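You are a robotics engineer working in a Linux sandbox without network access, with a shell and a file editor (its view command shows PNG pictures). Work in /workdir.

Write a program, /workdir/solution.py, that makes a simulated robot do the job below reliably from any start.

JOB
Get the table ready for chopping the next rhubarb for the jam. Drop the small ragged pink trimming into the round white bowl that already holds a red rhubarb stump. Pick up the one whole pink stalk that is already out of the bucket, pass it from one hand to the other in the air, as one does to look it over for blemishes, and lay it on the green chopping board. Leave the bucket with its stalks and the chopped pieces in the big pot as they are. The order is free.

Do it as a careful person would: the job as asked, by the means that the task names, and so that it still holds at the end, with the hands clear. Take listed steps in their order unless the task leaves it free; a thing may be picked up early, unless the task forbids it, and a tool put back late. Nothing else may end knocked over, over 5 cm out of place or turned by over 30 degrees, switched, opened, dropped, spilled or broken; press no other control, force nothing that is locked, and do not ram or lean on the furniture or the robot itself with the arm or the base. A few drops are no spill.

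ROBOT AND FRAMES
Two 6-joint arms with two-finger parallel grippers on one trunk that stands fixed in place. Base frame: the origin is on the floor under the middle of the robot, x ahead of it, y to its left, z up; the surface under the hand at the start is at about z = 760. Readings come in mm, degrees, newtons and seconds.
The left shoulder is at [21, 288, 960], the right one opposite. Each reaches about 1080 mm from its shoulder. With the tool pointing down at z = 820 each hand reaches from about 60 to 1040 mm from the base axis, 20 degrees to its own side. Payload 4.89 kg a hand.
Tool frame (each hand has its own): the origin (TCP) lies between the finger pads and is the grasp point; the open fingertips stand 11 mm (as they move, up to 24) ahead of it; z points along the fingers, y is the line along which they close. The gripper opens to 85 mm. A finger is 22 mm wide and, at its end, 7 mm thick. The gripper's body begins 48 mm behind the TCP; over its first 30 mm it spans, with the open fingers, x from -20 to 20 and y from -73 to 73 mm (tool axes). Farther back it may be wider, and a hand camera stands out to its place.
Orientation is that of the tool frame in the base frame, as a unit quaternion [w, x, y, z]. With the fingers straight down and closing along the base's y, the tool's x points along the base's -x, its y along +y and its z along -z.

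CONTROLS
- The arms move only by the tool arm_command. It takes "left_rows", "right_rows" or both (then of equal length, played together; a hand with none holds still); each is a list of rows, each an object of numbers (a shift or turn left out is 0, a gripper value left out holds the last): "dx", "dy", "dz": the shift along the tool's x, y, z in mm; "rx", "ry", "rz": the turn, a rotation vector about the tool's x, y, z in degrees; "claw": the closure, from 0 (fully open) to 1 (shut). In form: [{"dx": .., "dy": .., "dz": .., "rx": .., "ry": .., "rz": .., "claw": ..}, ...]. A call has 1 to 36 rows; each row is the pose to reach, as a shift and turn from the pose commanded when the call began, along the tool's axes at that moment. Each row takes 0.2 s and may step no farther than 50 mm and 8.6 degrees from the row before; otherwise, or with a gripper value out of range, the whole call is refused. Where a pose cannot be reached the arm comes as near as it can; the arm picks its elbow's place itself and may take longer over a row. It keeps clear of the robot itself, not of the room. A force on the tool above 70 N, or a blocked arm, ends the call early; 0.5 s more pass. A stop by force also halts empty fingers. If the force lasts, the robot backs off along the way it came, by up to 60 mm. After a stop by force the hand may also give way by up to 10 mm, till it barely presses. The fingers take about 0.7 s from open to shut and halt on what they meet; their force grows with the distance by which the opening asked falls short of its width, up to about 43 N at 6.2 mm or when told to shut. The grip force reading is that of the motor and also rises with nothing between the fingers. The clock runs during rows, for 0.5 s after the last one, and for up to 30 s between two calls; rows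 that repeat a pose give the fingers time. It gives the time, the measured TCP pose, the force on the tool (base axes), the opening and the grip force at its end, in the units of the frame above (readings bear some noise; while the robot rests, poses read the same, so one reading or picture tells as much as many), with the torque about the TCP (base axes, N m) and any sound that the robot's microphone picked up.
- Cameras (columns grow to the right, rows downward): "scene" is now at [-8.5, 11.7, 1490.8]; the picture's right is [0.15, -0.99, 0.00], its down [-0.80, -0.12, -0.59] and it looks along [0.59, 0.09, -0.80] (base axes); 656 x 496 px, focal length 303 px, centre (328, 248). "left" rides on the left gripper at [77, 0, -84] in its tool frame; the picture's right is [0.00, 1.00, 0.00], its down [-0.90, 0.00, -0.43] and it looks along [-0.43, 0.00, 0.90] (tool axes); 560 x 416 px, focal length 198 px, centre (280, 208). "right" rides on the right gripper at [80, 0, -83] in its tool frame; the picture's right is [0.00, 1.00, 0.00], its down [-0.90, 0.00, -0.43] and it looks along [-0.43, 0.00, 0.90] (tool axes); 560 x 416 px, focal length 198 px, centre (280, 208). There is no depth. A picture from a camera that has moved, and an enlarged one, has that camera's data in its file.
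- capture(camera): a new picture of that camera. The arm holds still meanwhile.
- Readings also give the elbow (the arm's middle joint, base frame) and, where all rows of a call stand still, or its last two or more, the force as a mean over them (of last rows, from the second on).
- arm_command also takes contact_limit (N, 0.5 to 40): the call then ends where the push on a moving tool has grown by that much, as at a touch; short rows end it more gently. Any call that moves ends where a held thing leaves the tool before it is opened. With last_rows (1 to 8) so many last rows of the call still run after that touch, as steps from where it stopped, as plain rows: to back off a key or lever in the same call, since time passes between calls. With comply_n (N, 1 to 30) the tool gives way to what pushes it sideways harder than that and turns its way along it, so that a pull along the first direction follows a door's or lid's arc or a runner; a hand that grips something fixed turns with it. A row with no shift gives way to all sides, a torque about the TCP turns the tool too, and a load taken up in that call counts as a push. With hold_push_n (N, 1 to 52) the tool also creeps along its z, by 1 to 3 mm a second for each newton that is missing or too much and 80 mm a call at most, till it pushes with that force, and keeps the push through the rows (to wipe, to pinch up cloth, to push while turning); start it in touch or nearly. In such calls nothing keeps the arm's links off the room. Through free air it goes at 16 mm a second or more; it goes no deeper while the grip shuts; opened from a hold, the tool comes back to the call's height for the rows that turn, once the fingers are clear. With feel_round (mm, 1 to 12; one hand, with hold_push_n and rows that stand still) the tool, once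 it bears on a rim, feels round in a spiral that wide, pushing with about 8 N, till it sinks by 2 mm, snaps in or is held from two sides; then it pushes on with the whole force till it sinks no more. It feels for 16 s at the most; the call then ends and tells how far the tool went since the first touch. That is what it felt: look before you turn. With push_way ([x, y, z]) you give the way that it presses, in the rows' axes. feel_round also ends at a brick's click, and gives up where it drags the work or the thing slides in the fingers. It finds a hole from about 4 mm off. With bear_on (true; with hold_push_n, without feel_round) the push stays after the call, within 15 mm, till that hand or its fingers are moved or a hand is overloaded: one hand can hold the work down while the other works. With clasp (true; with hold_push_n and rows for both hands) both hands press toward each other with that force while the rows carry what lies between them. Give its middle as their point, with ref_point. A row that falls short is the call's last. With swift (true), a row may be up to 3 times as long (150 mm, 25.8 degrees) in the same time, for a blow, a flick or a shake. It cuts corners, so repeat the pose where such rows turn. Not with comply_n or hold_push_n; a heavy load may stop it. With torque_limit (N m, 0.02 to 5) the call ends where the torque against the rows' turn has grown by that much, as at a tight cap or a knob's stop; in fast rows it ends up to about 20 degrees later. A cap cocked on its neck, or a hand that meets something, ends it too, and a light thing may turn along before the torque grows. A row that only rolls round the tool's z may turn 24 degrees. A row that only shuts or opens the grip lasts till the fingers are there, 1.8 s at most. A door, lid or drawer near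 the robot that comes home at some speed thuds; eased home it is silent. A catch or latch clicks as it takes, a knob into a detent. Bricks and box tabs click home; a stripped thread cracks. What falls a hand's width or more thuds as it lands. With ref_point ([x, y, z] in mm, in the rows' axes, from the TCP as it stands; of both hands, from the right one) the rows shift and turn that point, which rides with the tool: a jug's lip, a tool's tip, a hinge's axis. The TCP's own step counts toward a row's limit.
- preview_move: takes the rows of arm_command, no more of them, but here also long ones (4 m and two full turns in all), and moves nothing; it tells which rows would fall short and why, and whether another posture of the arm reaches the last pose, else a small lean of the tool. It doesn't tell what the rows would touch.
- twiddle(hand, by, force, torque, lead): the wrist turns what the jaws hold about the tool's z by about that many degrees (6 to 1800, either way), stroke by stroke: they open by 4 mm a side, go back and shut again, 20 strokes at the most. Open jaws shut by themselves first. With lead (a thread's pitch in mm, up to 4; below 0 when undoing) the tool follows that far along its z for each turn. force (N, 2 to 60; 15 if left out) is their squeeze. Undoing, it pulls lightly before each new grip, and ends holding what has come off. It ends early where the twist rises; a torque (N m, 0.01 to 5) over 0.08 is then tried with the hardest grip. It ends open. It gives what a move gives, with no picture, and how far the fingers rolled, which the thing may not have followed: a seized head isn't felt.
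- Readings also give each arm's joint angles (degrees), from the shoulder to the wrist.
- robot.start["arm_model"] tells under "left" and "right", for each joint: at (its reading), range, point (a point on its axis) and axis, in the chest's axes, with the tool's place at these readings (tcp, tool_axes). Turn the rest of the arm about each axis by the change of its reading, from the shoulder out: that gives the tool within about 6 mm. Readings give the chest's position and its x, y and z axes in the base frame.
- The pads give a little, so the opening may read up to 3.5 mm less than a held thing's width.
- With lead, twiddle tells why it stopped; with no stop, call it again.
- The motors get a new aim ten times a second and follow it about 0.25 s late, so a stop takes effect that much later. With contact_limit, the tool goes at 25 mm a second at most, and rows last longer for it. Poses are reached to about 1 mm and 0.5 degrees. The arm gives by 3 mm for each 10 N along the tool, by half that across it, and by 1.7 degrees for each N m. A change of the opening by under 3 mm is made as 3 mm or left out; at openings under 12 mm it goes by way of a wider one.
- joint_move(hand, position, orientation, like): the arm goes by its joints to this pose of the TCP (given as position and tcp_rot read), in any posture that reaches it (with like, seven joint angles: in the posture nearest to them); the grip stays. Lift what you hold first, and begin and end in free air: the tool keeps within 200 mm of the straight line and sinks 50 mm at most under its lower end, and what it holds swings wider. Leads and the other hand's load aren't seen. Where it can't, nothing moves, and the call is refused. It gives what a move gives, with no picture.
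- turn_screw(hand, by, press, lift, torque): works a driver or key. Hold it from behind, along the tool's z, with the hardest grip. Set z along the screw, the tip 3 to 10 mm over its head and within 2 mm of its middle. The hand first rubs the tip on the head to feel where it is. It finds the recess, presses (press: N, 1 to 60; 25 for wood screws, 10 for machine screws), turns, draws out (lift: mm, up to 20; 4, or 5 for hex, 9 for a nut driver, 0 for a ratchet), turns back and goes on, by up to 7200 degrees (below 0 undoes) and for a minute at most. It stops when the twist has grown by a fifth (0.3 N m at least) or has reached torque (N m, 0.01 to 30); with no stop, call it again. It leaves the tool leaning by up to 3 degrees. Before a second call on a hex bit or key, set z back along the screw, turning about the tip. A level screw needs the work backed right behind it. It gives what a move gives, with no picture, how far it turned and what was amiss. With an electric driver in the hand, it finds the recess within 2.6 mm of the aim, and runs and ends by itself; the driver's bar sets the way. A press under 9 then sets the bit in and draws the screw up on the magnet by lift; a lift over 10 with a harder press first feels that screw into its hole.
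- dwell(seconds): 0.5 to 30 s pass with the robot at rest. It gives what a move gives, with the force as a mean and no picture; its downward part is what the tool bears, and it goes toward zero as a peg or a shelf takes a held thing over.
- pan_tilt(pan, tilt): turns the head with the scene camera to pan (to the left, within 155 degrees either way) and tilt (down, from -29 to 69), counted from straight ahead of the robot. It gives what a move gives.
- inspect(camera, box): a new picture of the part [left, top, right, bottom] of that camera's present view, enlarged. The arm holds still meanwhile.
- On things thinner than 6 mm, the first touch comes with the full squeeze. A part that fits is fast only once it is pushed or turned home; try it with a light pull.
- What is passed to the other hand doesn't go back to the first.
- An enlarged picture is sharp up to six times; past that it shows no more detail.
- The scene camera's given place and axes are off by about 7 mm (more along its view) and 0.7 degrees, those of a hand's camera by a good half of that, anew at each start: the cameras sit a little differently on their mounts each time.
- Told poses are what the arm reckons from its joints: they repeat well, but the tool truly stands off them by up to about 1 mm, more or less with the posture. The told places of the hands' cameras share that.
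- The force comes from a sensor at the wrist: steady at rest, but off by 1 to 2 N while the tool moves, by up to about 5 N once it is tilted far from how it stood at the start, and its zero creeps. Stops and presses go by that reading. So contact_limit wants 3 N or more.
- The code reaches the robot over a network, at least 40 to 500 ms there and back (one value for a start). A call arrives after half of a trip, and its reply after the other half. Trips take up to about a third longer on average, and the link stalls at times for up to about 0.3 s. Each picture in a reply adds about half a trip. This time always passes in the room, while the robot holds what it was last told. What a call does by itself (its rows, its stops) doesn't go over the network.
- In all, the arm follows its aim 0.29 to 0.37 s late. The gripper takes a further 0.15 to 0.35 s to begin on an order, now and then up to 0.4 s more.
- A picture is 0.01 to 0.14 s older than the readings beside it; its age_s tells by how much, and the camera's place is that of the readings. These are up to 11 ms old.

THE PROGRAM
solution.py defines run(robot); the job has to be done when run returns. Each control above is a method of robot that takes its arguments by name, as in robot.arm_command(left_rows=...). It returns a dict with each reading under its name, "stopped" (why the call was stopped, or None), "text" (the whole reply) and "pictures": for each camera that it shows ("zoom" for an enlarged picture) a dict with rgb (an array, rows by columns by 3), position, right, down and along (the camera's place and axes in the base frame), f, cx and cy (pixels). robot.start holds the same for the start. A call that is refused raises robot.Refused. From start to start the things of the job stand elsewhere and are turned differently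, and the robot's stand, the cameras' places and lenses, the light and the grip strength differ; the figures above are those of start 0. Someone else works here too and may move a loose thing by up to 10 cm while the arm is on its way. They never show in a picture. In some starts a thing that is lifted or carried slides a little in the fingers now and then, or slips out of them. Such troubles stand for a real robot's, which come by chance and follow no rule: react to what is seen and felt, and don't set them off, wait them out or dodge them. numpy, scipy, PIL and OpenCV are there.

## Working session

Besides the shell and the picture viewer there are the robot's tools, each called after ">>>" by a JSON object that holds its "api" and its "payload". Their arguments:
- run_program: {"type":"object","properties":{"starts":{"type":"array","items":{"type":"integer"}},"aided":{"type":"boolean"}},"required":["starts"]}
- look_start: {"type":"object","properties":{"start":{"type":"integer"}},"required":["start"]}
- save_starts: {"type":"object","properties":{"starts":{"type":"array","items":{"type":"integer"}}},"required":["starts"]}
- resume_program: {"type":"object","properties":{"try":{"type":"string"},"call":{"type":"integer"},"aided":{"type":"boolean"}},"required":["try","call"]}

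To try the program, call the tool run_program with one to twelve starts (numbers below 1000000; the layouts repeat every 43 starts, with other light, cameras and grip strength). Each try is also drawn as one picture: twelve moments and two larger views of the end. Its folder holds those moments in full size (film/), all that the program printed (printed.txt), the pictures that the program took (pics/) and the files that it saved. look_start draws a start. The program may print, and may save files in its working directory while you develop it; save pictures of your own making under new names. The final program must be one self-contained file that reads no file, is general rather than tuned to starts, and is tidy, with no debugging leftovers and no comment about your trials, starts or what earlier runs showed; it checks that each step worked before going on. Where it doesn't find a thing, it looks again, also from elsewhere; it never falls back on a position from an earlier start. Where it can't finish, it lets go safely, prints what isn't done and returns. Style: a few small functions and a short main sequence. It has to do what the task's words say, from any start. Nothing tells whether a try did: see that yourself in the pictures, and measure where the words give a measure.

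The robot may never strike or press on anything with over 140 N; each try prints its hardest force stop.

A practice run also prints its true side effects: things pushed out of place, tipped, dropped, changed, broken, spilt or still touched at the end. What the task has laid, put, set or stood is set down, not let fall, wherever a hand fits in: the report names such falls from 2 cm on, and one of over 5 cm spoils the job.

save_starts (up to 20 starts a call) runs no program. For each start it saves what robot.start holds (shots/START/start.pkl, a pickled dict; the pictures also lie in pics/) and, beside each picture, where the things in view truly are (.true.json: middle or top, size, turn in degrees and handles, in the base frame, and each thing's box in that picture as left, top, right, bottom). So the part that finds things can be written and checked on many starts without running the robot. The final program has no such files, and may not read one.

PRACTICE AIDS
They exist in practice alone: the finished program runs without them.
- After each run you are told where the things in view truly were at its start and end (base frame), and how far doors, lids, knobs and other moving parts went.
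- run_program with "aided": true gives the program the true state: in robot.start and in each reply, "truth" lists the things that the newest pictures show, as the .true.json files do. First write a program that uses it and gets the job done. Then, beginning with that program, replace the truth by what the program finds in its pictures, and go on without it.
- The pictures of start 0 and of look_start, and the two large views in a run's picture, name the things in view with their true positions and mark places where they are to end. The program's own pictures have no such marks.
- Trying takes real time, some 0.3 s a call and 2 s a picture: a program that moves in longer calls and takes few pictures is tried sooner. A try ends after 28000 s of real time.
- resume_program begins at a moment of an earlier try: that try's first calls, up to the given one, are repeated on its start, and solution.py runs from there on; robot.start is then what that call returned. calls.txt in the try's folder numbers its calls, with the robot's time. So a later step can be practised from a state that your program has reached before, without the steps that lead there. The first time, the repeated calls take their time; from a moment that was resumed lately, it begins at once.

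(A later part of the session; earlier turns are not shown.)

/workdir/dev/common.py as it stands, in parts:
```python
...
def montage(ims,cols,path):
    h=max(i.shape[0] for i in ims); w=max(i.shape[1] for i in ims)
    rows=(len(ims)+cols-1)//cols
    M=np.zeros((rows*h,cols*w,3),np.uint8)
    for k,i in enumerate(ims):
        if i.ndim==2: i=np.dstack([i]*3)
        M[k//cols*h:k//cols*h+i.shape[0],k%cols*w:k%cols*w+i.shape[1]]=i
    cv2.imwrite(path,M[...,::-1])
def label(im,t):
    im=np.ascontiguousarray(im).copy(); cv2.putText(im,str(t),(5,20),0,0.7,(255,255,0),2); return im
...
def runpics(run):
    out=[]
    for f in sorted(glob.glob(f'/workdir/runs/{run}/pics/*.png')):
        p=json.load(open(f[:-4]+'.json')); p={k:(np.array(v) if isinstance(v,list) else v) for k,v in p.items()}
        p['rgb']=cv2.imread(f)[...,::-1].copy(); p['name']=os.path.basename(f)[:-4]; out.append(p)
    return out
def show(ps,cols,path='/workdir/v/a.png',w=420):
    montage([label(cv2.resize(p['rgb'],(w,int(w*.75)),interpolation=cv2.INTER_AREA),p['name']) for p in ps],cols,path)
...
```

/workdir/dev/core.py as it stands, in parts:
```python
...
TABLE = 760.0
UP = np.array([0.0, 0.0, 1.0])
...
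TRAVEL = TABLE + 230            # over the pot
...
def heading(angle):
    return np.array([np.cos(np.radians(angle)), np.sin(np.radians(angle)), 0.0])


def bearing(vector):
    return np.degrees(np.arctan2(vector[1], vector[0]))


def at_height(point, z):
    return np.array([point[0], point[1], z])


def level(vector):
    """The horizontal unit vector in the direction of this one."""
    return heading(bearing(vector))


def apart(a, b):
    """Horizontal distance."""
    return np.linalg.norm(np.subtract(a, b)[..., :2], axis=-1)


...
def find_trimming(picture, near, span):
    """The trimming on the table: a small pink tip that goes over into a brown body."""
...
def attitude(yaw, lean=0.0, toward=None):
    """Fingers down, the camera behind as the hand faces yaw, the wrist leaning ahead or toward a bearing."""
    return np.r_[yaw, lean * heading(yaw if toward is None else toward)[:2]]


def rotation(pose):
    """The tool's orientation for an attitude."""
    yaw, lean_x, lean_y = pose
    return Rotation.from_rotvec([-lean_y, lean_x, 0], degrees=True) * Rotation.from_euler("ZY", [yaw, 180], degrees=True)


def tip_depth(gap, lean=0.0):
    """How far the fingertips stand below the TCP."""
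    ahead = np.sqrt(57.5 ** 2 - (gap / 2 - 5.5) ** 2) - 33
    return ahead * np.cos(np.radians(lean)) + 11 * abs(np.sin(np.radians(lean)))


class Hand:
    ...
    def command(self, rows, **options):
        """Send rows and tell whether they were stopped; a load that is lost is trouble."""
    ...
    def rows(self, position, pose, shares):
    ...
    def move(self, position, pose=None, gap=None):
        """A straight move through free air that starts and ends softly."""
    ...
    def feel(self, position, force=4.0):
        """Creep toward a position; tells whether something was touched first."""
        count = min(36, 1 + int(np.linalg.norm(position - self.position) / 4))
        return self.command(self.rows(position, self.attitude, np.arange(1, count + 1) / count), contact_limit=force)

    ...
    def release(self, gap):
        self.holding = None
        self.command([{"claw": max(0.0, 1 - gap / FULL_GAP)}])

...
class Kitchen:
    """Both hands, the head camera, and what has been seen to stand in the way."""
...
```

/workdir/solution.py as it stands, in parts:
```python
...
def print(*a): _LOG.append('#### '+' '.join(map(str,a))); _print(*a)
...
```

```bash
cd /workdir; sed -n '8,/trying again: the trimming is no/p' runs/008_start8/log.txt | cut -c1-260 | grep -v 'find_pot\|capture scene$' | awk 'NR<45 || NR>85'; echo; sed -n '8,/done: the trimming/p' runs/008_start26/log.txt | cut -c1-260 | grep -v 'find_pot\|capture scene$'
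```

```text
7 t14.7 right [336 -95 1320] q[31 -6 0 69 63 90 31] gap 85.3 F[-0 0 0] 
8 t17.4 right [250 -250 1320] q[10 -28 0 83 54 90 -20] gap 85.3 F[-0 -0 1] 
      find_bucket -> [534 -598 980]
      find_trimming -> [642 -252 768] ax 0 pitch 0.0
      find_bowl -> [801 -226 828]
      find_trimming -> [641 -252 768] ax 0 pitch 0.0
      plan_trimming_grip -> [640 -252 780] [-180 -5 -0]
14 t27.5 left [544 -138 989] q[40 33 0 71 107 93 -140] gap 58.3 F[-0 -0 0] 
15 t30.2 left [640 -251 865] q[41 62 0 36 102 93 -138] gap 58.3 F[-0 0 0] 
16 capture left
      find_trimming -> [661 -254 768] ax 0 pitch 0.0
      plan_trimming_grip -> [658 -254 781] [-180 -10 -0]
17 t32.4 left [658 -254 816] q[42 65 0 40 112 97 -139] gap 58.3 F[0 -1 0] 
18 capture left
      find_trimming -> [662 -256 768] ax -4 pitch 0.0
      plan_trimming_grip -> [659 -255 781] [-184 -10 1]
19 t34.5 left [660 -256 802] q[41 66 0 40 114 96 -143] gap 58.3 F[0 -1 0] 
20 t36.9 left [659 -256 781] q[42 67 0 41 116 96 -143] gap 58.3 F[0 -0 2] TOUCH
21 t38.4 left [659 -256 786] q[42 67 0 41 116 96 -143] gap 58.3 F[0 -1 0] 
22 t40.8 left [659 -255 786] q[42 66 0 42 116 96 -143] gap 34.8 F[0 -1 0] 
23 t43.5 left [659 -256 895] q[42 62 0 35 104 96 -143] gap 34.8 F[0 -1 0] 
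      plan_drop -> [-139 -23 19]
24 t47.6 left [815 -224 895] q[32 66 0 35 130 86 -106] gap 34.8 F[1 -1 -0] 
25 capture left <trimming [828 -239 883] y134 t31>
      find_bowl -> None
26 t50.8 left [754 -172 990] q[31 48 0 57 134 85 -107] gap 34.8 F[1 -1 -1] 
27 t57.7 left [419 200 990] q[2 -22 0 142 144 72 -134] gap 34.8 F[1 -1 -0] 
28 capture scene <trimming [433 184 978] y134 t31>
      find_bowl -> [821 -230 828]
29 t65.0 left [731 -151 990] q[30 43 0 65 137 85 -108] gap 34.8 F[1 -2 -1] 
      plan_drop -> [-139 -23 19]
30 t68.1 left [816 -226 895] q[32 67 0 34 130 86 -106] gap 34.8 F[1 -1 -0] 
31 capture left <trimming [829 -241 883] y134 t31>
      find_bowl -> None
32 t71.3 left [756 -174 990] q[31 48 0 56 134 85 -107] gap 34.8 F[1 -1 -0] 
33 t78.2 left [420 200 992] q[2 -22 0 142 144 72 -134] gap 34.8 F[1 -1 -1] 
34 capture scene <trimming [433 184 980] y134 t31>
      find_bowl -> [821 -230 828]
35 t85.5 left [730 -152 989] q[30 43 0 66 138 85 -108] gap 34.8 F[1 -1 -1] 
      plan_drop -> [-139 -23 19]
36 t88.6 left [815 -225 895] q[32 66 0 35 131 86 -106] gap 34.8 F[1 -1 -0] 
37 capture left <trimming [829 -240 883] y135 t31>
      find_bowl -> None
38 t91.8 left [755 -173 990] q[31 48 0 56 133 85 -107] gap 34.8 F[1 -1 -1] 
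      plan_trimming_grip -> [763 -171 781] [92 -0 10]
69 t197.1 left [651 -74 989] q[27 36 0 67 108 82 120] gap 58.1 F[0 0 -1] 
70 t199.8 left [763 -171 865] q[29 67 0 27 100 81 122] gap 58.1 F[0 1 -0] 
71 capture left
      find_trimming -> None
#### trying again: the trimming is no longer where it was seen

7 t13.2 right [578 -98 1320] q[19 23 0 35 58 90 19] gap 85.1 F[-0 -0 -0] 
8 t17.0 right [249 -250 1320] q[10 -29 0 83 54 90 -20] gap 85.1 F[-0 -0 0] 
      find_bucket -> [452 -559 980]
      find_trimming -> [579 -189 768] ax 100 pitch 0.0
      find_bowl -> [721 -182 828]
      find_trimming -> [578 -189 768] ax 100 pitch 0.0
      plan_trimming_grip -> [577 -185 782] [-68 -6 14]
14 t23.6 left [478 -72 991] q[34 16 0 99 127 82 -33] gap 58.3 F[0 0 -0] 
15 t26.2 left [577 -186 868] q[38 42 0 77 133 82 -30] gap 58.3 F[0 0 0] 
16 capture left
      find_trimming -> [574 -184 768] ax 104 pitch 0.0
      plan_trimming_grip -> [573 -182 781] [-64 -4 9]
17 t27.9 left [573 -182 816] q[38 47 0 76 132 86 -25] gap 58.3 F[0 -0 0] 
18 capture left
      find_trimming -> [573 -183 768] ax 104 pitch 0.0
      plan_trimming_grip -> [572 -180 781] [-64 -4 9]
19 t29.6 left [572 -180 802] q[38 48 0 77 134 85 -25] gap 58.3 F[0 -0 0] 
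20 t31.7 left [572 -180 784] q[38 49 0 77 136 86 -25] gap 58.3 F[-1 0 2] TOUCH
21 t33.1 left [572 -180 789] q[38 49 0 77 135 85 -25] gap 58.3 F[0 -0 -1] 
22 t35.4 left [573 -181 794] q[38 48 0 77 135 86 -25] gap 6.8 F[0 -1 8] 
23 t37.8 left [573 -180 890] q[38 42 0 74 124 86 -25] gap 1.6 F[0 -0 -1] 
      plan_drop -> [-64 -4 3]
24 t40.5 left [716 -176 894] q[33 60 0 38 102 89 -31] gap 1.3 F[-1 0 -1] 
25 capture left <trimming [716 -172 845] y-161 t82> <bowl [776 -194 795] y74 t2>
      find_bowl -> None
26 t43.2 left [657 -122 991] q[32 42 0 56 103 89 -32] gap 1.3 F[0 0 -0] 
27 t49.0 left [420 199 992] q[12 -11 0 124 117 88 -53] gap 1.3 F[0 -0 0] 
28 capture scene <trimming [425 206 943] y-157 t69> <bowl [775 -194 794] y76 t0>
      find_bowl -> [783 -192 828]
29 t52.6 left [572 23 991] q[25 20 0 90 114 89 -39] gap 0.0 F[-0 -0 0] heard: thud | stopped in row 14 (left hand): the held thing left the tool; the commanded pose is now the measured one
#### trying again: the left hand could not finish a move
30 t57.2 left [572 22 903] q[25 25 0 97 127 89 -39] gap 0.0 F[-0 -0 1] TOUCH
31 t58.9 left [572 22 902] q[26 25 0 97 127 89 -39] gap 59.6 F[-1 -2 -0] 
32 t61.1 left [509 72 1001] q[23 9 0 102 116 88 -41] gap 59.6 F[0 -0 -0] 
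33 t65.5 left [400 479 1201] q[-33 -22 0 99 77 90 -78] gap 85.1 F[-0 -0 -0] 
34 capture scene <trimming [514 -134 765] y164 t3>
      find_trimming -> [506 -132 768] ax 76 pitch 0.0
      find_bowl -> [783 -192 828]
      find_trimming -> [506 -132 768] ax 76 pitch 0.0
      plan_trimming_grip -> [506 -132 779] [-104 -0 -0]
38 t71.6 left [414 -15 990] q[37 11 0 101 112 90 -67] gap 58.3 F[0 0 0] 
39 t74.1 left [506 -133 865] q[40 37 0 82 120 90 -64] gap 58.3 F[-0 0 -0] 
40 capture left
      find_trimming -> [509 -132 768] ax 76 pitch 0.0
      plan_trimming_grip -> [509 -132 779] [-104 -0 -0]
41 t75.8 left [509 -132 814] q[40 41 0 84 125 90 -64] gap 58.3 F[-0 -0 0] 
42 capture left <board [353 -97 764] y90 t0>
      find_trimming -> [509 -130 768] ax 76 pitch 0.0
      plan_trimming_grip -> [509 -130 779] [-104 -0 -0]
43 t77.4 left [509 -129 800] q[40 42 0 85 127 90 -64] gap 58.3 F[0 -0 0] 
44 t79.3 left [510 -129 784] q[40 43 0 86 129 90 -64] gap 58.3 F[0 0 0] TOUCH
45 t80.7 left [510 -129 788] q[40 43 0 85 128 90 -64] gap 58.3 F[0 0 -0] 
46 t82.9 left [510 -130 789] q[40 43 0 86 128 90 -64] gap 32.4 F[-0 1 2] 
47 t85.3 left [510 -130 894] q[40 35 0 81 116 90 -64] gap 32.0 F[0 -0 -0] 
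      plan_drop -> [-104 -15 13]
48 t89.7 left [782 -189 894] q[31 61 0 40 121 87 -72] gap 32.0 F[-1 -0 -1] 
49 capture left <trimming [796 -199 878] y170 t13>
      find_bowl -> [779 -195 828]
50 t91.5 left [776 -192 865] q[32 62 0 43 124 87 -72] gap 32.0 F[-0 -0 0] 
51 t94.3 left [776 -192 832] q[32 64 0 44 128 87 -72] gap 5.2 F[-1 -1 0] TOUCH
52 t95.9 left [776 -192 833] q[32 64 0 44 128 87 -72] gap 44.8 F[-0 -1 -0] 
53 t97.7 left [776 -192 896] q[32 61 0 41 122 87 -72] gap 44.8 F[0 -1 -1] 
54 capture left <trimming [785 -209 792] y112 t26>
      inbowl 419 676
55 t99.9 left [716 -140 999] q[31 43 0 59 121 87 -73] gap 44.8 F[0 -0 -1] 
56 t106.1 left [400 479 1201] q[-33 -23 0 99 77 90 -78] gap 84.8 F[-0 -0 -0] 
      find_trimming -> None
#### done: the trimming into the bowl
```

```bash
cd /workdir/dev; cat > exp1.py <<'E'

def note(*a): pass
def tr(robot,cam='left'):
    r=robot.capture(camera=cam); T=r['truth']; T=T['things'] if isinstance(T,dict) else T
    t=[t for t in T if t['name']=='rhubarb trimming']
    return (t[0] if t else None), r['pictures'][cam]
def run(robot):
    k=Kitchen(robot); h=k.left
    t,_=tr(robot,'scene')
    home=np.array([520,-90,0.])
    h.move(np.array([450,30,TRAVEL]),attitude(0),gap=58)
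    for along,lat,skew in EXP:
        ax=heading(t['yaw']+90); side=heading(t['yaw']+180)
        flip=1 if t['tilt']<90 else -1
        c=np.array(t['centre'])+along*ax+flip*(lat-7+along*0.2)*side
        yaw=(t['yaw']+90+skew-h.attitude[0]+90)%180-90+h.attitude[0]
        if yaw>120: yaw-=180
        if yaw<-120: yaw+=180
        p=at_height(c,TABLE+tip_depth(58))
        try:
            h.move(p+45*UP,attitude(yaw),gap=58); _,pic=tr(robot)
            s=find_trimming(pic,c,(240,240))
            e='None' if s is None else '%.0f %.0f %.0f'%((s.centre-t['centre'])@ax,(s.centre-t['centre'])@side,(bearing(-s.axis)-t['yaw']-90+180)%360-180)
            h.move(p+12*UP); h.feel(p-5*UP); z=h.position[2]-p[2]
            h.move(h.position+3.2*UP); h.command([{'claw':1.0}]); g=h.gap; z2=h.position[2]-p[2]
            h.move(at_height(home,TABLE+110)); g2=h.gap; t2,_=tr(robot)
            h.move(at_height(home,TABLE+(32 if g2>3 else 60))); h.release(58); h.move(at_height(home,TABLE+100))
        except Trouble as ex: print(ex); continue
        print(f'along {along} lat {lat} skew {skew} (tilt {t["tilt"]}) seen {e}: touch {z:.1f} z2 {z2:.1f} gap {g} -> {g2}; held', t2 and (t2['centre'][2]-TABLE-110,t2['tilt']))
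        t,_=tr(robot)
        if t is None: t,_=tr(robot,'scene')
EXP=[(a,0,s) for a in (2,8,14,20,26) for s in (0,-20,20)]+[(8,6,0),(8,-6,0),(14,6,0),(14,-6,0),(20,6,0),(20,-6,0)]
E
cat core.py exp1.py > ../solution.py
cat > t.py <<'E'
from common import *
ps=runpics('008_start8')
L=[p for p in ps if 'left' in p['name']]
print([p['name'] for p in L])
ims=[label(p['rgb'],p['name']) for p in [L[2],L[3],L[9]]]
L=[p for p in runpics('008_start26') if 'left' in p['name']]
ims+=[label(p['rgb'],p['name']) for p in [L[3],L[6],L[7]]]
montage(ims,3,'/workdir/v/a.png')
E
python t.py
```

```text
['000_left', '020_left', '022_left', '032_left', '041_left', '050_left', '059_left', '068_left', '076_left', '096_left', '107_left', '118_left', '129_left', '140_left', '159_left']
```

View /workdir/v/a.png

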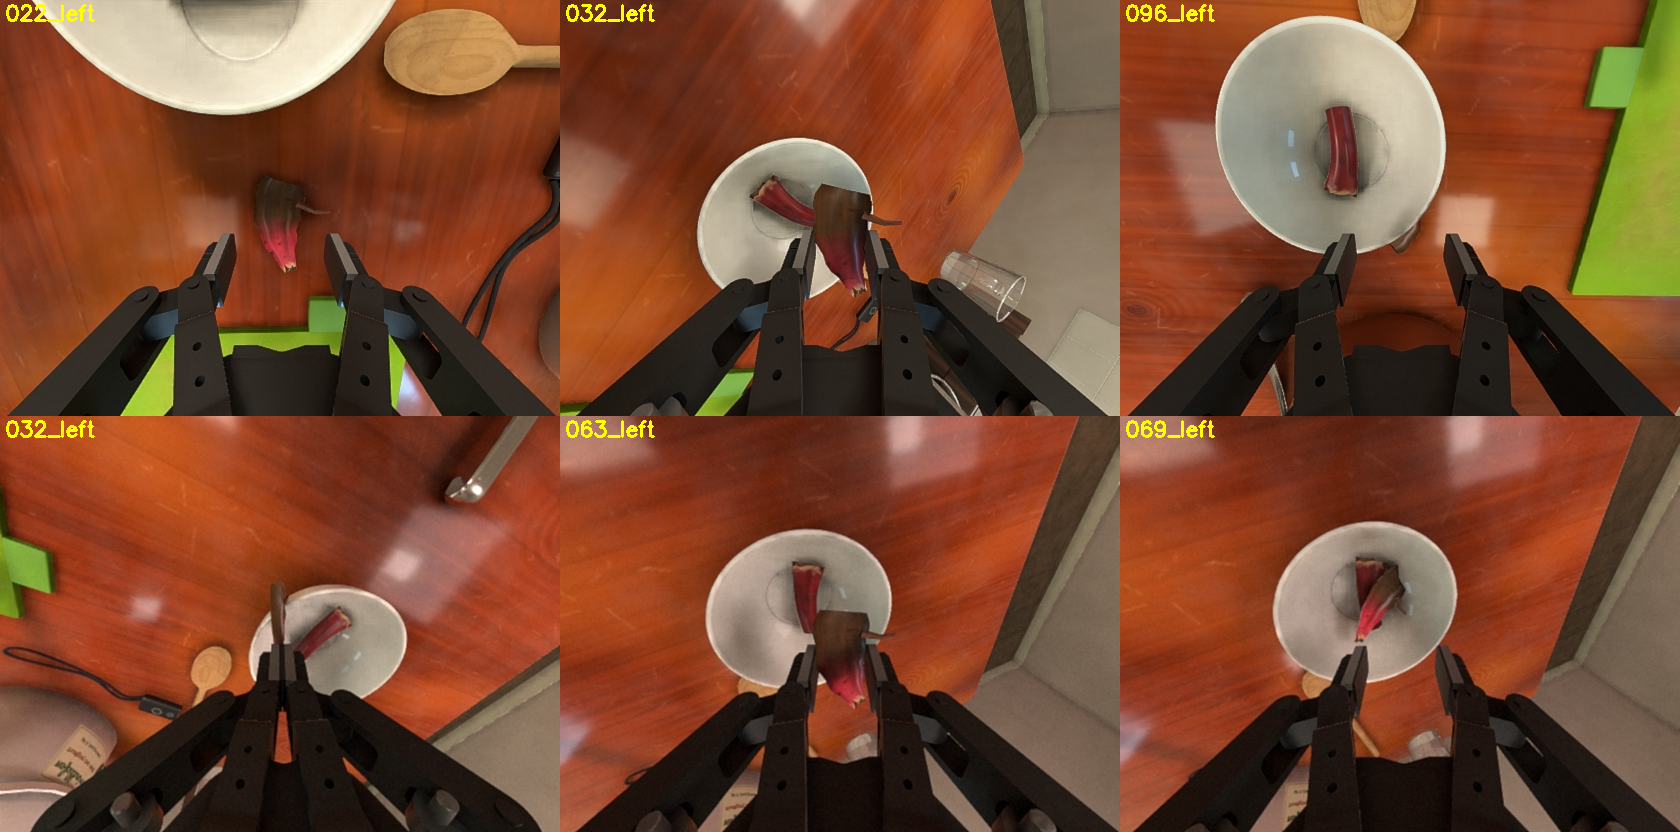

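>>> {"api": "resume_program", "payload": {"try": "007_start0", "call": 9, "aided": true}}

```text
start 0: the program ran to its end; ended at 285 s after 186 calls; force stops 4, the hardest at 77 N; side effects: none; picture: runs/009_start0/film.png
truly, at the start (base frame, mm): rhubarb trimming middle [566.0, -58.0, 765.0], turned -83.0 degrees; scrap bowl middle [710.0, -130.0, 794.0], turned 90.0 degrees; rhubarb stalk middle [354.0, 214.0, 769.0], turned 86.0 degrees; chopping board middle [374.0, -129.0, 764.0], turned 91.0 degrees; rhubarb stalk middle [481.0, -423.0, 1023.0], turned 97.0 degrees; rhubarb stalk middle [496.0, -402.0, 959.0], turned 40.0 degrees; stock pot middle [663.0, 174.0, 840.0], turned 94.0 degrees; rhubarb stalk middle [527.0, -448.0, 959.0], turned -9.0 degrees; rhubarb stalk middle [540.0, -470.0, 988.0], turned 88.0 degrees; rhubarb stalk middle [402.0, -387.0, 962.0], turned 91.0 degrees; rhubarb piece middle [628.0, 171.0, 775.0], turned 90.0 degrees; rhubarb piece middle [631.0, 136.0, 773.0], turned 90.0 degrees; rhubarb piece middle [633.0, 101.0, 773.0], turned 90.0 degrees; rhubarb stalk middle [539.0, -429.0, 907.0], turned 7.0 degrees; rhubarb piece middle [626.0, 206.0, 772.0], turned 90.0 degrees; rhubarb stalk middle [461.0, -389.0, 902.0], turned 95.0 degrees
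truly, at the end (base frame, mm): rhubarb trimming middle [682.0, 5.0, 763.0], turned 148.0 degrees; scrap bowl middle [710.0, -130.0, 794.0], turned 90.0 degrees; rhubarb stalk middle [354.0, 214.0, 769.0], turned 86.0 degrees; chopping board middle [374.0, -129.0, 764.0], turned 91.0 degrees; rhubarb stump middle [719.0, -128.0, 783.0], turned 90.0 degrees; stock pot middle [665.0, 196.0, 840.0], turned 100.0 degrees; ladle middle [822.0, 175.0, 804.0], turned 90.0 degrees; wooden spoon middle [680.0, -368.0, 768.0], turned 90.0 degrees; camera remote middle [630.0, -373.0, 766.0], turned 82.0 degrees; wrist strap middle [519.0, -353.0, 762.0]; rhubarb stalk middle [481.0, -423.0, 1023.0], turned 97.0 degrees; rhubarb stalk middle [402.0, -387.0, 962.0], turned 91.0 degrees; rhubarb stalk middle [387.0, -470.0, 1001.0], turned 152.0 degrees; rhubarb stalk middle [377.0, -461.0, 967.0], turned 109.0 degrees; rhubarb stalk middle [438.0, -476.0, 996.0], turned 163.0 degrees; jam funnel middle [690.0, 423.0, 793.0], turned -170.0 degrees
truly, parts that move: shutter button slides from 0 (shut) to 2 (open) mm: -0 at the start, -0 to -0 on the way, -0 at the end
along 2 lat 0 skew 0 (tilt 3) seen -7 -7 1: touch -0.4 z2 4.0 gap 33.6 -> 33.6; held (-19.0, 3)
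along 2 lat 0 skew -20 (tilt 3) seen -2 -5 6: touch -0.2 z2 3.8 gap 34.8 -> 34.8; held (-19.0, 4)
the left hand could not finish a move
along 8 lat 0 skew 0 (tilt 3) seen -18 27 12: touch 2.8 z2 5.8 gap 0.0 -> 0.0; held (-105.0, 3)
along 8 lat 0 skew -20 (tilt 3) seen -1 -4 1: touch -0.1 z2 4.3 gap 26.0 -> 26.0; held (-20.0, 3)
along 8 lat 0 skew 20 (tilt 3) seen -3 -5 -2: touch -0.2 z2 4.2 gap 28.0 -> 28.0; held (-19.0, 3)
along 14 lat 0 skew 0 (tilt 3) seen -2 -5 0: touch -0.2 z2 4.3 gap 24.4 -> 24.4; held (-19.0, 4)
along 14 lat 0 skew -20 (tilt 3) seen -1 -6 5: touch -0.3 z2 4.3 gap 26.0 -> 25.6; held (-17.0, 11)
along 14 lat 0 skew 20 (tilt 3) seen -2 -8 7: touch -0.2 z2 4.4 gap 26.4 -> 26.4; held (-20.0, 3)
along 20 lat 0 skew 0 (tilt 3) seen -2 -7 8: touch -0.3 z2 4.3 gap 24.0 -> 24.0; held (-20.0, 3)
along 20 lat 0 skew -20 (tilt 3) seen -1 -7 6: touch -0.3 z2 4.5 gap 4.0 -> 4.0; held (-2.0, 85)
along 20 lat 0 skew 20 (tilt 3) seen -1 -7 6: touch -0.5 z2 4.2 gap 25.2 -> 24.8; held (-20.0, 3)
along 26 lat 0 skew 0 (tilt 3) seen -1 -6 3: touch -0.2 z2 4.3 gap 23.6 -> 23.6; held (-18.0, 7)
the left hand could not finish a move
along 26 lat 0 skew 20 (tilt 3) seen None: touch -0.5 z2 4.2 gap 0.0 -> 0.0; held (-107.0, 175)
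the left hand could not finish a move
the left hand could not finish a move
the left hand could not finish a move
the left hand could not finish a move
the left hand could not finish a move
the left hand could not finish a move
```

```bash
cd /workdir/runs/009_start0; ls; grep -n -i 'stop\|thud\|left the' calls.txt | cut -c1-250 | head -20; sed -n 25,45p calls.txt | cut -c1-200; cd ../../dev; cat > t.py <<'E'
from common import *
L=[p for p in runpics('009_start0') if 'left' in p['name']]
print([p['name'] for p in L])
show(L[6:12]+L[-16:-6],4)
E
python t.py
```

```text
calls.txt
film
film.png
pics
printed.txt
solution.py
25 42.7 s capture
26 44.4 s arm_command
27 46.3 s arm_command
28 47.7 s arm_command
29 49.7 s arm_command
30 51.5 s arm_command
31 51.7 s capture
32 53.6 s arm_command
33 55.0 s arm_command
34 56.9 s arm_command
35 57.1 s capture
36 59.6 s arm_command
37 59.8 s capture
38 61.5 s arm_command
39 63.3 s arm_command
40 64.7 s arm_command
41 67.1 s arm_command
42 68.5 s arm_command
43 70.5 s arm_command
44 70.7 s capture
45 72.5 s arm_command
['018_left', '025_left', '030_left', '033_left', '040_left', '045_left', '048_left', '057_left', '064_left', '069_left', '071_left', '079_left', '084_left', '086_left', '094_left', '098_left', '101_left', '108_left', '113_left', '115_left', '122_left', '127_left', '129_left', '136_left', '141_left', '143_left', '150_left', '154_left', '157_left', '163_left', '168_left', '170_left', '177_left', '181_left', '184_left', '190_left', '195_left', '197_left', '205_left', '211_left', '216_left', '218_left', '223_left', '226_left', '229_left']
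```

View /workdir/v/a.png

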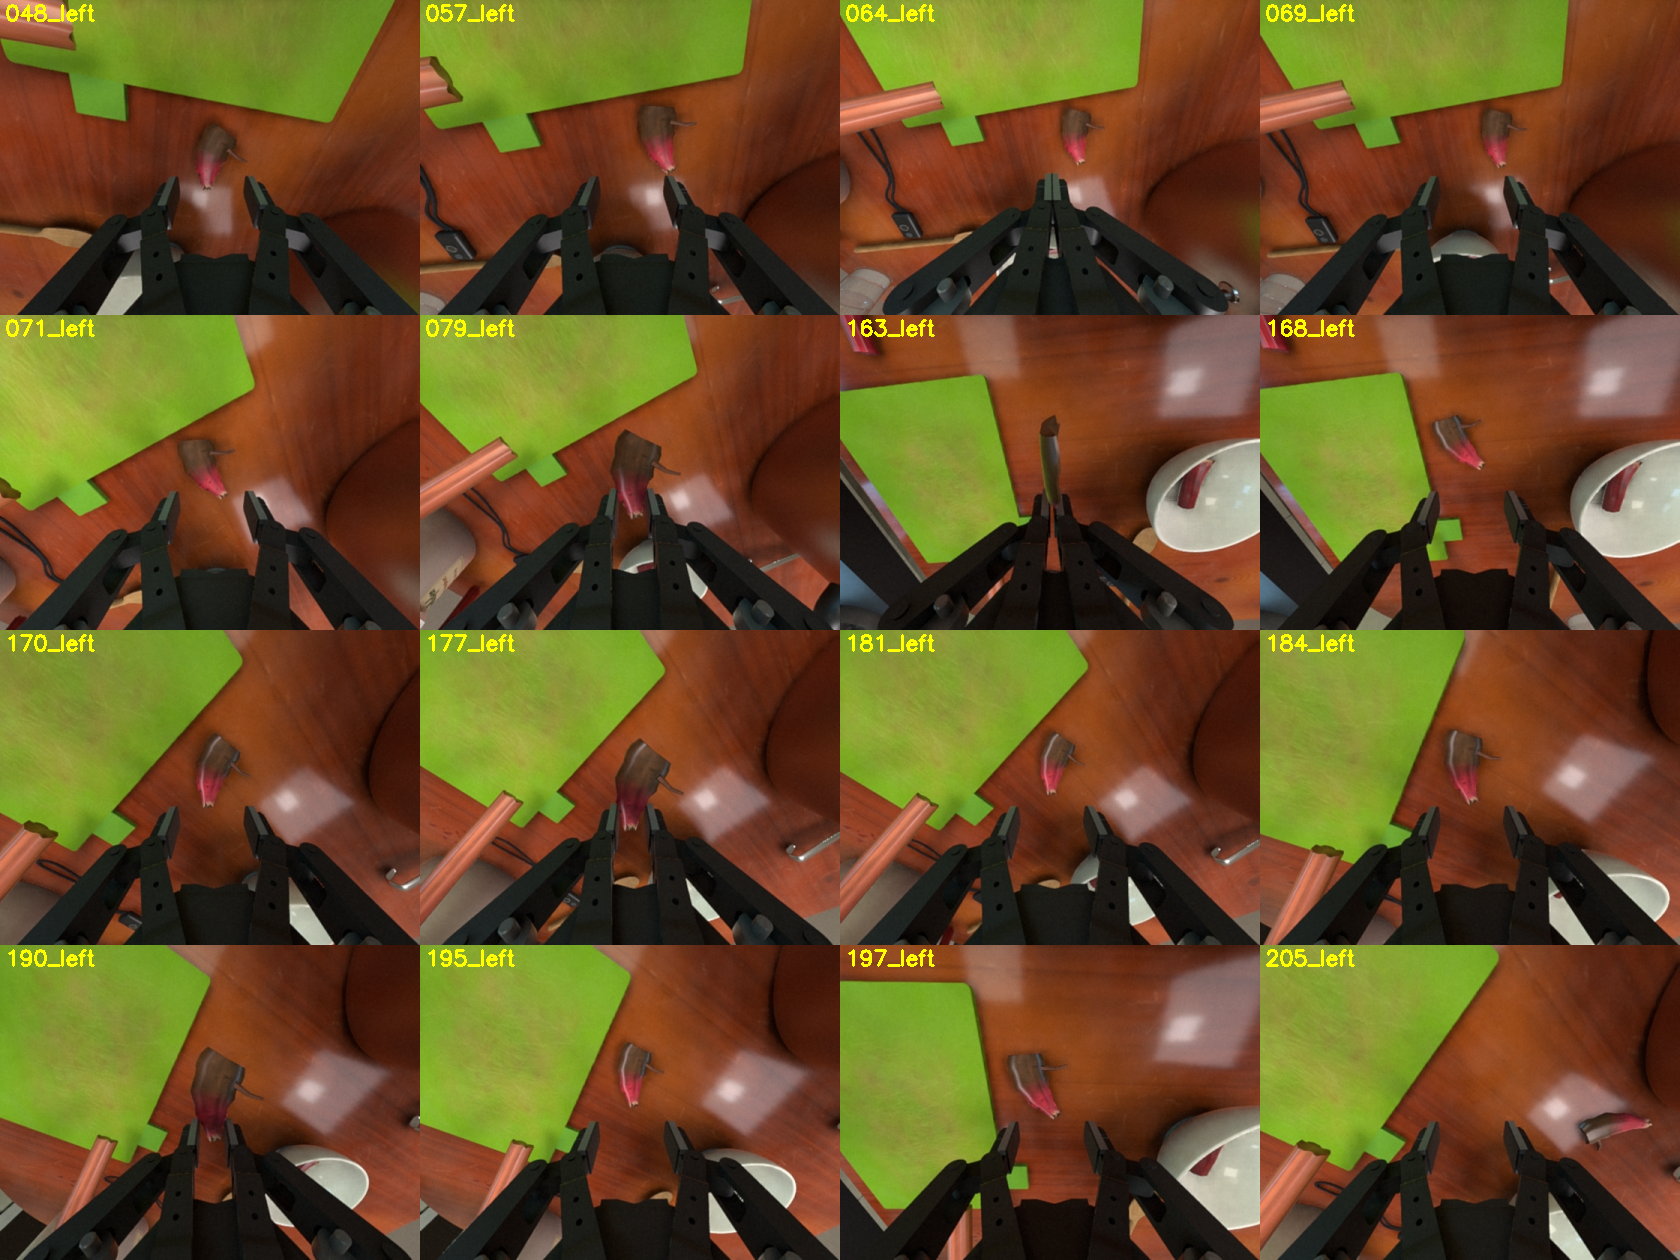

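```bash
cd /workdir/dev; cat > exp1.py <<'E'

def note(*a): pass
def tr(robot,cam='left'):
    r=robot.capture(camera=cam); T=r['truth']; T=T['things'] if isinstance(T,dict) else T
    t=[t for t in T if t['name']=='rhubarb trimming']
    return (t[0] if t else None), r['pictures'][cam]
def run(robot):
    k=Kitchen(robot); h=k.left
    old=robot.arm_command; last={}
    class R:
        def arm_command(s,**kw):
            r=old(**kw); last.update(r); return r
    h.robot=R()
    t,_=tr(robot,'scene')
    home=np.array([540,-60,0.])
    h.move(np.array([450,30,TRAVEL]),attitude(0),gap=58)
    rng=np.random.default_rng(1)
    for n in range(44):
        along,lat,skew,lean=rng.integers(6,17),rng.integers(-6,7),rng.integers(-14,15),rng.integers(-10,11)
        ask=0 if n%2 else 21
        if apart(t['centre'],home)>70: print('lost',t); return
        ax=heading(t['yaw']+90); side=heading(t['yaw']+180)
        flip=1 if t['tilt']<90 else -1
        c=np.array(t['centre'])+along*ax+flip*(lat-7+along*0.2)*side
        yaw=(t['yaw']+90+skew+90)%180-90
        p=at_height(c+20*heading(yaw)*np.sin(np.radians(lean)),TABLE+tip_depth(58,lean))
        try:
            if n<3:
                p=at_height(t['centre']+(-15,0,-25)[n]*ax-7*side,TABLE+tip_depth(0)+10)
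                h.move(p+30*UP,attitude(yaw),gap=0); h.move(p+10*UP); h.feel(p-12*UP,force=3); z=h.position[2]-TABLE-tip_depth(0); F=last['left_ft_force']
                h.move(h.position+[(-20,20,0)[n],(0,0,30)[n],0]); F2=last['left_ft_force']
                h.move(h.position+50*UP); t2,_=tr(robot); print('drag',z,F,F2,t['centre'],t['yaw'],t2['centre'],t2['yaw'],t2['tilt']); t=t2; continue
            h.move(p+40*UP,attitude(yaw,lean),gap=58)
            h.move(p+12*UP); h.feel(p-5*UP); z=h.position[2]-p[2]
            h.move(h.position+3.2*UP); h.command([{'claw':1-ask/85}]); g=h.gap; f=last['left_finger_force']
            h.move(at_height(h.position,TABLE+110)); h.move(at_height(home,TABLE+110),attitude(0)); g2=h.gap; t2,_=tr(robot)
            h.move(at_height(home,TABLE+(30 if g2>3 else 60))); h.release(58); h.move(at_height(home,TABLE+100))
            print(f'ask {ask} along {along} lat {lat} skew {skew} lean {lean} (tilt {t["tilt"]}): touch {z:.1f} gap {g} f {f} -> {g2}; held', t2 and (t2['centre'][2]-TABLE-110,t2['tilt']))
        except Trouble as ex:
            print(f'ask {ask} along {along} lat {lat} skew {skew} lean {lean}: touch {z:.1f} gap {g}',last['stopped'],h.position.round()); h.move(at_height(home,TABLE+120),gap=58); robot.dwell(seconds=1)
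        t,_=tr(robot)
        if t is None: t,_=tr(robot,'scene')
E
cat core.py exp1.py > ../solution.py
```

```text
(no output)
```

>>> {"api": "resume_program", "payload": {"try": "007_start0", "call": 9, "aided": true}}

```text
start 0: the program ran to its end; ended at 799 s after 512 calls; force stops 0; side effects: none; picture: runs/010_start0/film.png
truly, at the start (base frame, mm): rhubarb trimming middle [566.0, -58.0, 765.0], turned -83.0 degrees; scrap bowl middle [710.0, -130.0, 794.0], turned 90.0 degrees; rhubarb stalk middle [354.0, 214.0, 769.0], turned 86.0 degrees; chopping board middle [374.0, -129.0, 764.0], turned 91.0 degrees; rhubarb stalk middle [481.0, -423.0, 1023.0], turned 97.0 degrees; rhubarb stalk middle [496.0, -402.0, 959.0], turned 40.0 degrees; stock pot middle [663.0, 174.0, 840.0], turned 94.0 degrees; rhubarb stalk middle [527.0, -448.0, 959.0], turned -9.0 degrees; rhubarb stalk middle [540.0, -470.0, 988.0], turned 88.0 degrees; rhubarb stalk middle [402.0, -387.0, 962.0], turned 91.0 degrees; rhubarb piece middle [628.0, 171.0, 775.0], turned 90.0 degrees; rhubarb piece middle [631.0, 136.0, 773.0], turned 90.0 degrees; rhubarb piece middle [633.0, 101.0, 773.0], turned 90.0 degrees; rhubarb stalk middle [539.0, -429.0, 907.0], turned 7.0 degrees; rhubarb piece middle [626.0, 206.0, 772.0], turned 90.0 degrees; rhubarb stalk middle [461.0, -389.0, 902.0], turned 95.0 degrees
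truly, at the end (base frame, mm): rhubarb trimming middle [524.0, -51.0, 765.0], turned -97.0 degrees; scrap bowl middle [710.0, -130.0, 794.0], turned 90.0 degrees; rhubarb stalk middle [354.0, 214.0, 769.0], turned 86.0 degrees; chopping board middle [374.0, -129.0, 764.0], turned 91.0 degrees; rhubarb stump middle [719.0, -128.0, 783.0], turned 90.0 degrees; stock pot middle [663.0, 174.0, 840.0], turned 94.0 degrees; wrist strap middle [519.0, -353.0, 762.0]; wooden spoon middle [680.0, -368.0, 768.0], turned 90.0 degrees; shutter button middle [628.0, -373.0, 772.0], slid to -0.0 (shut 0.0, open 2.0); camera remote middle [630.0, -373.0, 766.0], turned 82.0 degrees; rhubarb stalk middle [461.0, -389.0, 902.0], turned 95.0 degrees; rhubarb stalk middle [496.0, -402.0, 959.0], turned 40.0 degrees; rhubarb stalk middle [539.0, -429.0, 907.0], turned 7.0 degrees; rhubarb stalk middle [402.0, -387.0, 962.0], turned 91.0 degrees; rhubarb stalk middle [427.0, -436.0, 901.0], turned 58.0 degrees; rhubarb stalk middle [527.0, -448.0, 959.0], turned -9.0 degrees
truly, parts that move: shutter button slides from 0 (shut) to 2 (open) mm: -0 at the start, -0 to -0 on the way, -0 at the end
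f 40.1 -> 28.4; held (-18.0, 3)
ask 0 along 15 lat -1 skew -4 lean -9 (tilt 3): touch -0.3 gap 25.2 f 42.4 -> 25.2; held (-17.0, 9)
ask 21 along 11 lat 2 skew 8 lean 7 (tilt 3): touch -0.4 gap 27.2 f 25.5 -> 27.2; held (-21.0, 7)
ask 0 along 8 lat 1 skew 9 lean -5 (tilt 3): touch -0.4 gap 29.6 f 42.9 -> 29.6; held (-19.0, 5)
ask 21 along 9 lat 4 skew 2 lean 0 (tilt 3): touch -0.2 gap 26.4 f 26.6 -> 26.4; held (-18.0, 2)
ask 0 along 13 lat 0 skew 14 lean 5 (tilt 3): touch -0.3 gap 26.8 f 43.2 -> 26.8; held (-19.0, 8)
ask 21 along 6 lat -5 skew 1 lean 7 (tilt 3): touch -0.2 gap 31.6 f 37.7 -> 31.6; held (-20.0, 8)
ask 0 along 6 lat 2 skew 8 lean 6 (tilt 3): touch -0.3 gap 30.4 f 42.4 -> 30.4; held (-20.0, 7)
ask 21 along 15 lat -4 skew 2 lean 6 (tilt 3): touch -0.5 gap 27.2 f 31.4 -> 27.2; held (-21.0, 7)
ask 0 along 9 lat -4 skew -1 lean -9 (tilt 3): touch -0.2 gap 30.4 f 40.8 -> 30.4; held (-19.0, 9)
ask 21 along 8 lat 5 skew 5 lean 8 (tilt 3): touch -0.2 gap 24.8 f 19.5 -> 24.8; held (-22.0, 8)
ask 0 along 15 lat 5 skew -5 lean -1 (tilt 3): touch -0.1 gap 24.8 f 42.9 -> 24.8; held (-19.0, 2)
ask 21 along 12 lat -3 skew 12 lean -10 (tilt 3): touch -0.3 gap 27.2 f 25.9 -> 27.2; held (-17.0, 11)
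ask 0 along 15 lat 2 skew -7 lean 5 (tilt 3): touch -0.3 gap 24.8 f 40.2 -> 24.8; held (-22.0, 6)
ask 21 along 10 lat 4 skew 14 lean -5 (tilt 3): touch -0.2 gap 27.2 f 25.9 -> 27.2; held (-18.0, 5)
ask 0 along 11 lat -4 skew 6 lean 3 (tilt 3): touch 0.1 gap 28.4 f 43.0 -> 28.4; held (-19.0, 5)
ask 21 along 15 lat 4 skew 14 lean 10 (tilt 3): touch -0.2 gap 21.6 f 0.2 -> 21.2; held (-105.0, 3)
ask 0 along 15 lat -5 skew -13 lean 0 (tilt 3): touch -0.3 gap 25.2 f 42.5 -> 24.8; held (-19.0, 2)
ask 21 along 9 lat 5 skew 9 lean -2 (tilt 3): touch -0.1 gap 28.4 f 39.9 -> 28.4; held (-18.0, 2)
ask 0 along 12 lat 1 skew 11 lean -10 (tilt 3): touch -0.4 gap 27.2 f 42.8 -> 27.2; held (-18.0, 10)
ask 21 along 11 lat 2 skew -1 lean 9 (tilt 3): touch -0.1 gap 24.8 f 18.8 -> 24.8; held (-23.0, 10)
ask 0 along 16 lat 4 skew -1 lean 8 (tilt 3): touch -0.2 gap 4.0 f 38.3 -> 4.0; held (-9.0, 76)
ask 21 along 6 lat 2 skew -7 lean -5 (tilt 3): touch -0.2 gap 29.6 f 39.8 -> 29.6; held (-19.0, 5)
ask 0 along 13 lat 3 skew 11 lean -6 (tilt 3): touch -0.3 gap 26.4 f 43.1 -> 26.4; held (-17.0, 7)
ask 21 along 15 lat 4 skew -5 lean -9 (tilt 3): touch -0.5 gap 25.2 f 21.0 -> 25.2; held (-17.0, 9)
ask 0 along 14 lat 4 skew -1 lean -7 (tilt 3): touch -0.2 gap 26.4 f 40.3 -> 26.4; held (-18.0, 6)
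```

```bash
cd /workdir; head -20 runs/010_start0/printed.txt
```

```text
drag 2.7636479149832596 [-0.4, 0.1, 0.5] [0.7, 0.8, -0.5] [566.0, -58.0, 765.0] -83.0 [564.0, -57.0, 765.0] -83.0 3
drag 2.2636479149832596 [0.2, -0.3, 0.9] [0.0, 0.2, 0.4] [564.0, -57.0, 765.0] -83.0 [566.0, -56.0, 765.0] -87.0 3
drag 2.2636479149832596 [-0.4, 0.1, 0.6] [-0.4, 0.1, 0.9] [566.0, -56.0, 765.0] -87.0 [564.0, -23.0, 765.0] -74.0 3
ask 0 along 9 lat 4 skew -7 lean -2 (tilt 3): touch -0.2 gap 26.8 f 42.4 -> 26.8; held (-18.0, 3)
ask 21 along 13 lat 1 skew -12 lean -10 (tilt 3): touch -0.4 gap 26.4 f 24.6 -> 26.4; held (-17.0, 11)
ask 0 along 15 lat 3 skew 10 lean 1 (tilt 3): touch 0.0 gap 25.6 f 42.5 -> 25.6; held (-19.0, 2)
ask 21 along 14 lat -2 skew -1 lean 6 (tilt 3): touch -0.2 gap 26.8 f 24.5 -> 26.8; held (-21.0, 7)
ask 0 along 7 lat -3 skew -11 lean -1 (tilt 3): touch -0.5 gap 27.6 f 40.0 -> 27.6; held (-19.0, 3)
ask 21 along 16 lat -5 skew -3 lean -2 (tilt 3): touch -0.1 gap 26.0 f 23.9 -> 26.0; held (-18.0, 3)
ask 0 along 15 lat -4 skew 0 lean -5 (tilt 3): touch -0.2 gap 26.4 f 43.0 -> 26.4; held (-18.0, 5)
ask 21 along 6 lat 3 skew -13 lean -5 (tilt 3): touch -0.6 gap 34.4 f 43.1 -> 34.4; held (-18.0, 6)
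ask 0 along 11 lat 0 skew -11 lean 10 (tilt 3): touch -0.1 gap 3.6 f 38.5 -> 3.2; held (-13.0, 70)
ask 21 along 14 lat 6 skew -12 lean 5 (tilt 3): touch -0.1 gap 20.8 f 0.8 -> 20.8; held (-105.0, 3)
ask 0 along 9 lat 1 skew 12 lean -5 (tilt 3): touch -0.2 gap 28.4 f 42.8 -> 28.4; held (-18.0, 5)
ask 21 along 13 lat -4 skew -5 lean 10 (tilt 3): touch -0.3 gap 21.2 f 0.3 -> 21.2; held (-105.0, 3)
ask 0 along 10 lat 0 skew -6 lean -8 (tilt 3): touch -0.2 gap 26.0 f 42.3 -> 26.0; held (-18.0, 7)
ask 21 along 10 lat 2 skew -1 lean 6 (tilt 3): touch -0.2 gap 28.0 f 40.3 -> 28.0; held (-18.0, 13)
ask 0 along 9 lat 1 skew 8 lean 9 (tilt 3): touch -0.2 gap 28.8 f 42.2 -> 28.8; held (-21.0, 10)
ask 21 along 10 lat -6 skew 6 lean 1 (tilt 3): touch -0.3 gap 28.4 f 40.1 -> 28.4; held (-18.0, 3)
ask 0 along 15 lat -1 skew -4 lean -9 (tilt 3): touch -0.3 gap 25.2 f 42.4 -> 25.2; held (-17.0, 9)
```

```bash
cd /workdir/dev; cat > exp1.py <<'E'

def note(*a): pass
def tr(robot,cam='left'):
    r=robot.capture(camera=cam); T=r['truth']; T=T['things'] if isinstance(T,dict) else T
    t=[t for t in T if t['name']=='rhubarb trimming']
    return (t[0] if t else None), r['pictures'][cam]
def run(robot):
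    k=Kitchen(robot); h=k.left
    old=robot.arm_command; last={}
    class R:
        def arm_command(s,**kw):
            r=old(**kw); last.update(r); return r
    h.robot=R()
    t,_=tr(robot,'scene')
    home=np.array([540,-50,0.])
    h.move(np.array([450,30,TRAVEL]),attitude(0),gap=0)
    rng=np.random.default_rng(1)
    for n in range(16):
        along,lat,lean=rng.integers(-25,15),rng.integers(-6,7),rng.choice([0,10,20,30])
        if apart(t['centre'],home)>90: print('lost',t); return
        ax=heading(t['yaw']+90); side=heading(t['yaw']+180)
        c=np.array(t['centre'])+along*ax+(lat-7)*side
        way=level(home+[rng.integers(-10,10),rng.integers(-10,10),0]-c)
        pose=attitude(rng.choice([0,-90]),lean,rng.choice([180,150]))
        p=at_height(c,TABLE)-rotation(pose).apply(24*UP)+11*np.sin(np.radians(lean))*UP
        try:
            h.move(p+50*UP,pose); h.move(p+20*UP); h.feel(p-3*UP,force=4); z=h.position[2]-p[2]; F=last['left_ft_force']
            if n%2: h.command(h.rows(h.position+45*way,pose,np.linspace(0,1,12)),hold_push_n=6,push_way=h.rotation.inv().apply(-UP).tolist())
            else:
                h.move(h.position+45*way-1.5*UP)
            F2=last['left_ft_force']; st=last['stopped']
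            h.move(h.position+50*UP); t2,_=tr(robot)
            print('push' if n%2 else 'pos ',along,lat,lean,'z %.1f'%z,F,F2,st,'moved %.0f'%((np.array(t2['centre'])-t['centre'])@way),t2['yaw']-t['yaw'],t2['tilt']); t=t2
        except (Trouble,robot.Refused) as ex:
            print(ex,last['stopped']); h.move(h.position+50*UP); t,_=tr(robot)
E
cat core.py exp1.py > ../solution.py
cat > t.py <<'E'
from common import *
L=[p for p in runpics('009_start0') if 'left' in p['name']]
show(L[-6:],3,w=560)
E
python t.py
```

```text
(no output)
```

>>> {"api": "resume_program", "payload": {"try": "007_start0", "call": 9, "aided": true}}

```text
start 0: the program ran to its end; ended at 201 s after 98 calls; force stops 0; side effects: none; picture: runs/011_start0/film.png
truly, at the start (base frame, mm): rhubarb trimming middle [566.0, -58.0, 765.0], turned -83.0 degrees; scrap bowl middle [710.0, -130.0, 794.0], turned 90.0 degrees; rhubarb stalk middle [354.0, 214.0, 769.0], turned 86.0 degrees; chopping board middle [374.0, -129.0, 764.0], turned 91.0 degrees; rhubarb stalk middle [481.0, -423.0, 1023.0], turned 97.0 degrees; rhubarb stalk middle [496.0, -402.0, 959.0], turned 40.0 degrees; stock pot middle [663.0, 174.0, 840.0], turned 94.0 degrees; rhubarb stalk middle [527.0, -448.0, 959.0], turned -9.0 degrees; rhubarb stalk middle [540.0, -470.0, 988.0], turned 88.0 degrees; rhubarb stalk middle [402.0, -387.0, 962.0], turned 91.0 degrees; rhubarb piece middle [628.0, 171.0, 775.0], turned 90.0 degrees; rhubarb piece middle [631.0, 136.0, 773.0], turned 90.0 degrees; rhubarb piece middle [633.0, 101.0, 773.0], turned 90.0 degrees; rhubarb stalk middle [539.0, -429.0, 907.0], turned 7.0 degrees; rhubarb piece middle [626.0, 206.0, 772.0], turned 90.0 degrees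; rhubarb stalk middle [461.0, -389.0, 902.0], turned 95.0 degrees
truly, at the end (base frame, mm): rhubarb trimming middle [541.0, -24.0, 765.0], turned -64.0 degrees; scrap bowl middle [710.0, -130.0, 794.0], turned 90.0 degrees; rhubarb stalk middle [354.0, 214.0, 769.0], turned 86.0 degrees; chopping board middle [374.0, -129.0, 764.0], turned 91.0 degrees; rhubarb stump middle [719.0, -128.0, 783.0], turned 90.0 degrees; stock pot middle [663.0, 174.0, 840.0], turned 94.0 degrees; wrist strap middle [519.0, -353.0, 762.0]; wooden spoon middle [680.0, -368.0, 768.0], turned 90.0 degrees; shutter button middle [628.0, -373.0, 772.0], slid to -0.0 (shut 0.0, open 2.0); camera remote middle [630.0, -373.0, 766.0], turned 82.0 degrees; rhubarb stalk middle [461.0, -389.0, 902.0], turned 95.0 degrees; rhubarb stalk middle [496.0, -402.0, 959.0], turned 40.0 degrees; rhubarb stalk middle [402.0, -387.0, 962.0], turned 91.0 degrees; rhubarb stalk middle [539.0, -429.0, 907.0], turned 7.0 degrees; rhubarb stalk middle [481.0, -423.0, 1023.0], turned 97.0 degrees; rhubarb stalk middle [387.0, -470.0, 1001.0], turned 152.0 degrees
truly, parts that move: shutter button slides from 0 (shut) to 2 (open) mm: -0 at the start, -0 to -0 on the way, -0 at the end
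pos  -7 0 30 z 2.3 [0.5, -0.7, 1.9] [0.4, -1.5, 2.7] None moved 24 2.0 3
push 12 -3 10 z 1.8 [-0.4, 0.0, 1.1] [2.9, 0.0, 6.2] None moved 43 11.0 3
pos  -15 -1 20 z 2.2 [0.1, -0.5, 2.1] [-1.1, -0.4, 2.2] None moved 22 -4.0 3
push 5 4 20 z 4.8 [0.7, -0.7, 0.5] [-1.9, 0.1, 7.2] None moved 28 0.0 3
pos  -21 -3 0 z 3.1 [0.4, -0.4, 0.7] [-0.3, -1.7, 3.9] None moved 35 -13.0 3
push -9 5 0 z 4.4 [-0.3, -0.2, 0.9] [-0.5, 3.5, 6.9] None moved 33 4.0 3
pos  -23 -3 10 z 4.0 [-0.9, 0.5, 2.0] [-3.4, -0.3, 5.8] None moved 13 -2.0 3
push 13 -5 20 z 2.4 [0.1, -0.7, 2.1] [3.0, -0.2, 5.5] None moved 38 10.0 3
pos  4 -4 10 z 3.6 [-0.3, 0.8, 1.8] [-0.8, 0.5, 0.1] None moved 1 2.0 3
push -21 -1 20 z 1.9 [-0.1, 0.2, 1.1] [-2.8, -0.2, 5.0] None moved 34 -1.0 3
pos  5 5 10 z 4.5 [0.1, -0.1, 2.0] [2.3, 1.3, 4.9] None moved 30 -1.0 3
push -7 -2 0 z 5.4 [-0.6, 0.1, 1.0] [-3.2, -0.3, 5.1] None moved 29 1.0 3
pos  -17 1 30 z 3.0 [0.3, -0.7, 2.0] [0.2, 0.3, 0.5] None moved 6 0.0 3
push -5 2 20 z 3.1 [0.5, -0.4, 1.8] [-2.5, 2.9, 7.8] None moved 30 -1.0 3
pos  -4 4 0 z 5.8 [0.5, -0.2, 1.2] [0.2, -0.3, 0.3] None moved 4 -1.0 3
push -18 1 30 z 2.3 [-0.1, -0.1, 1.2] [2.2, -2.8, 7.0] None moved 44 12.0 3
```

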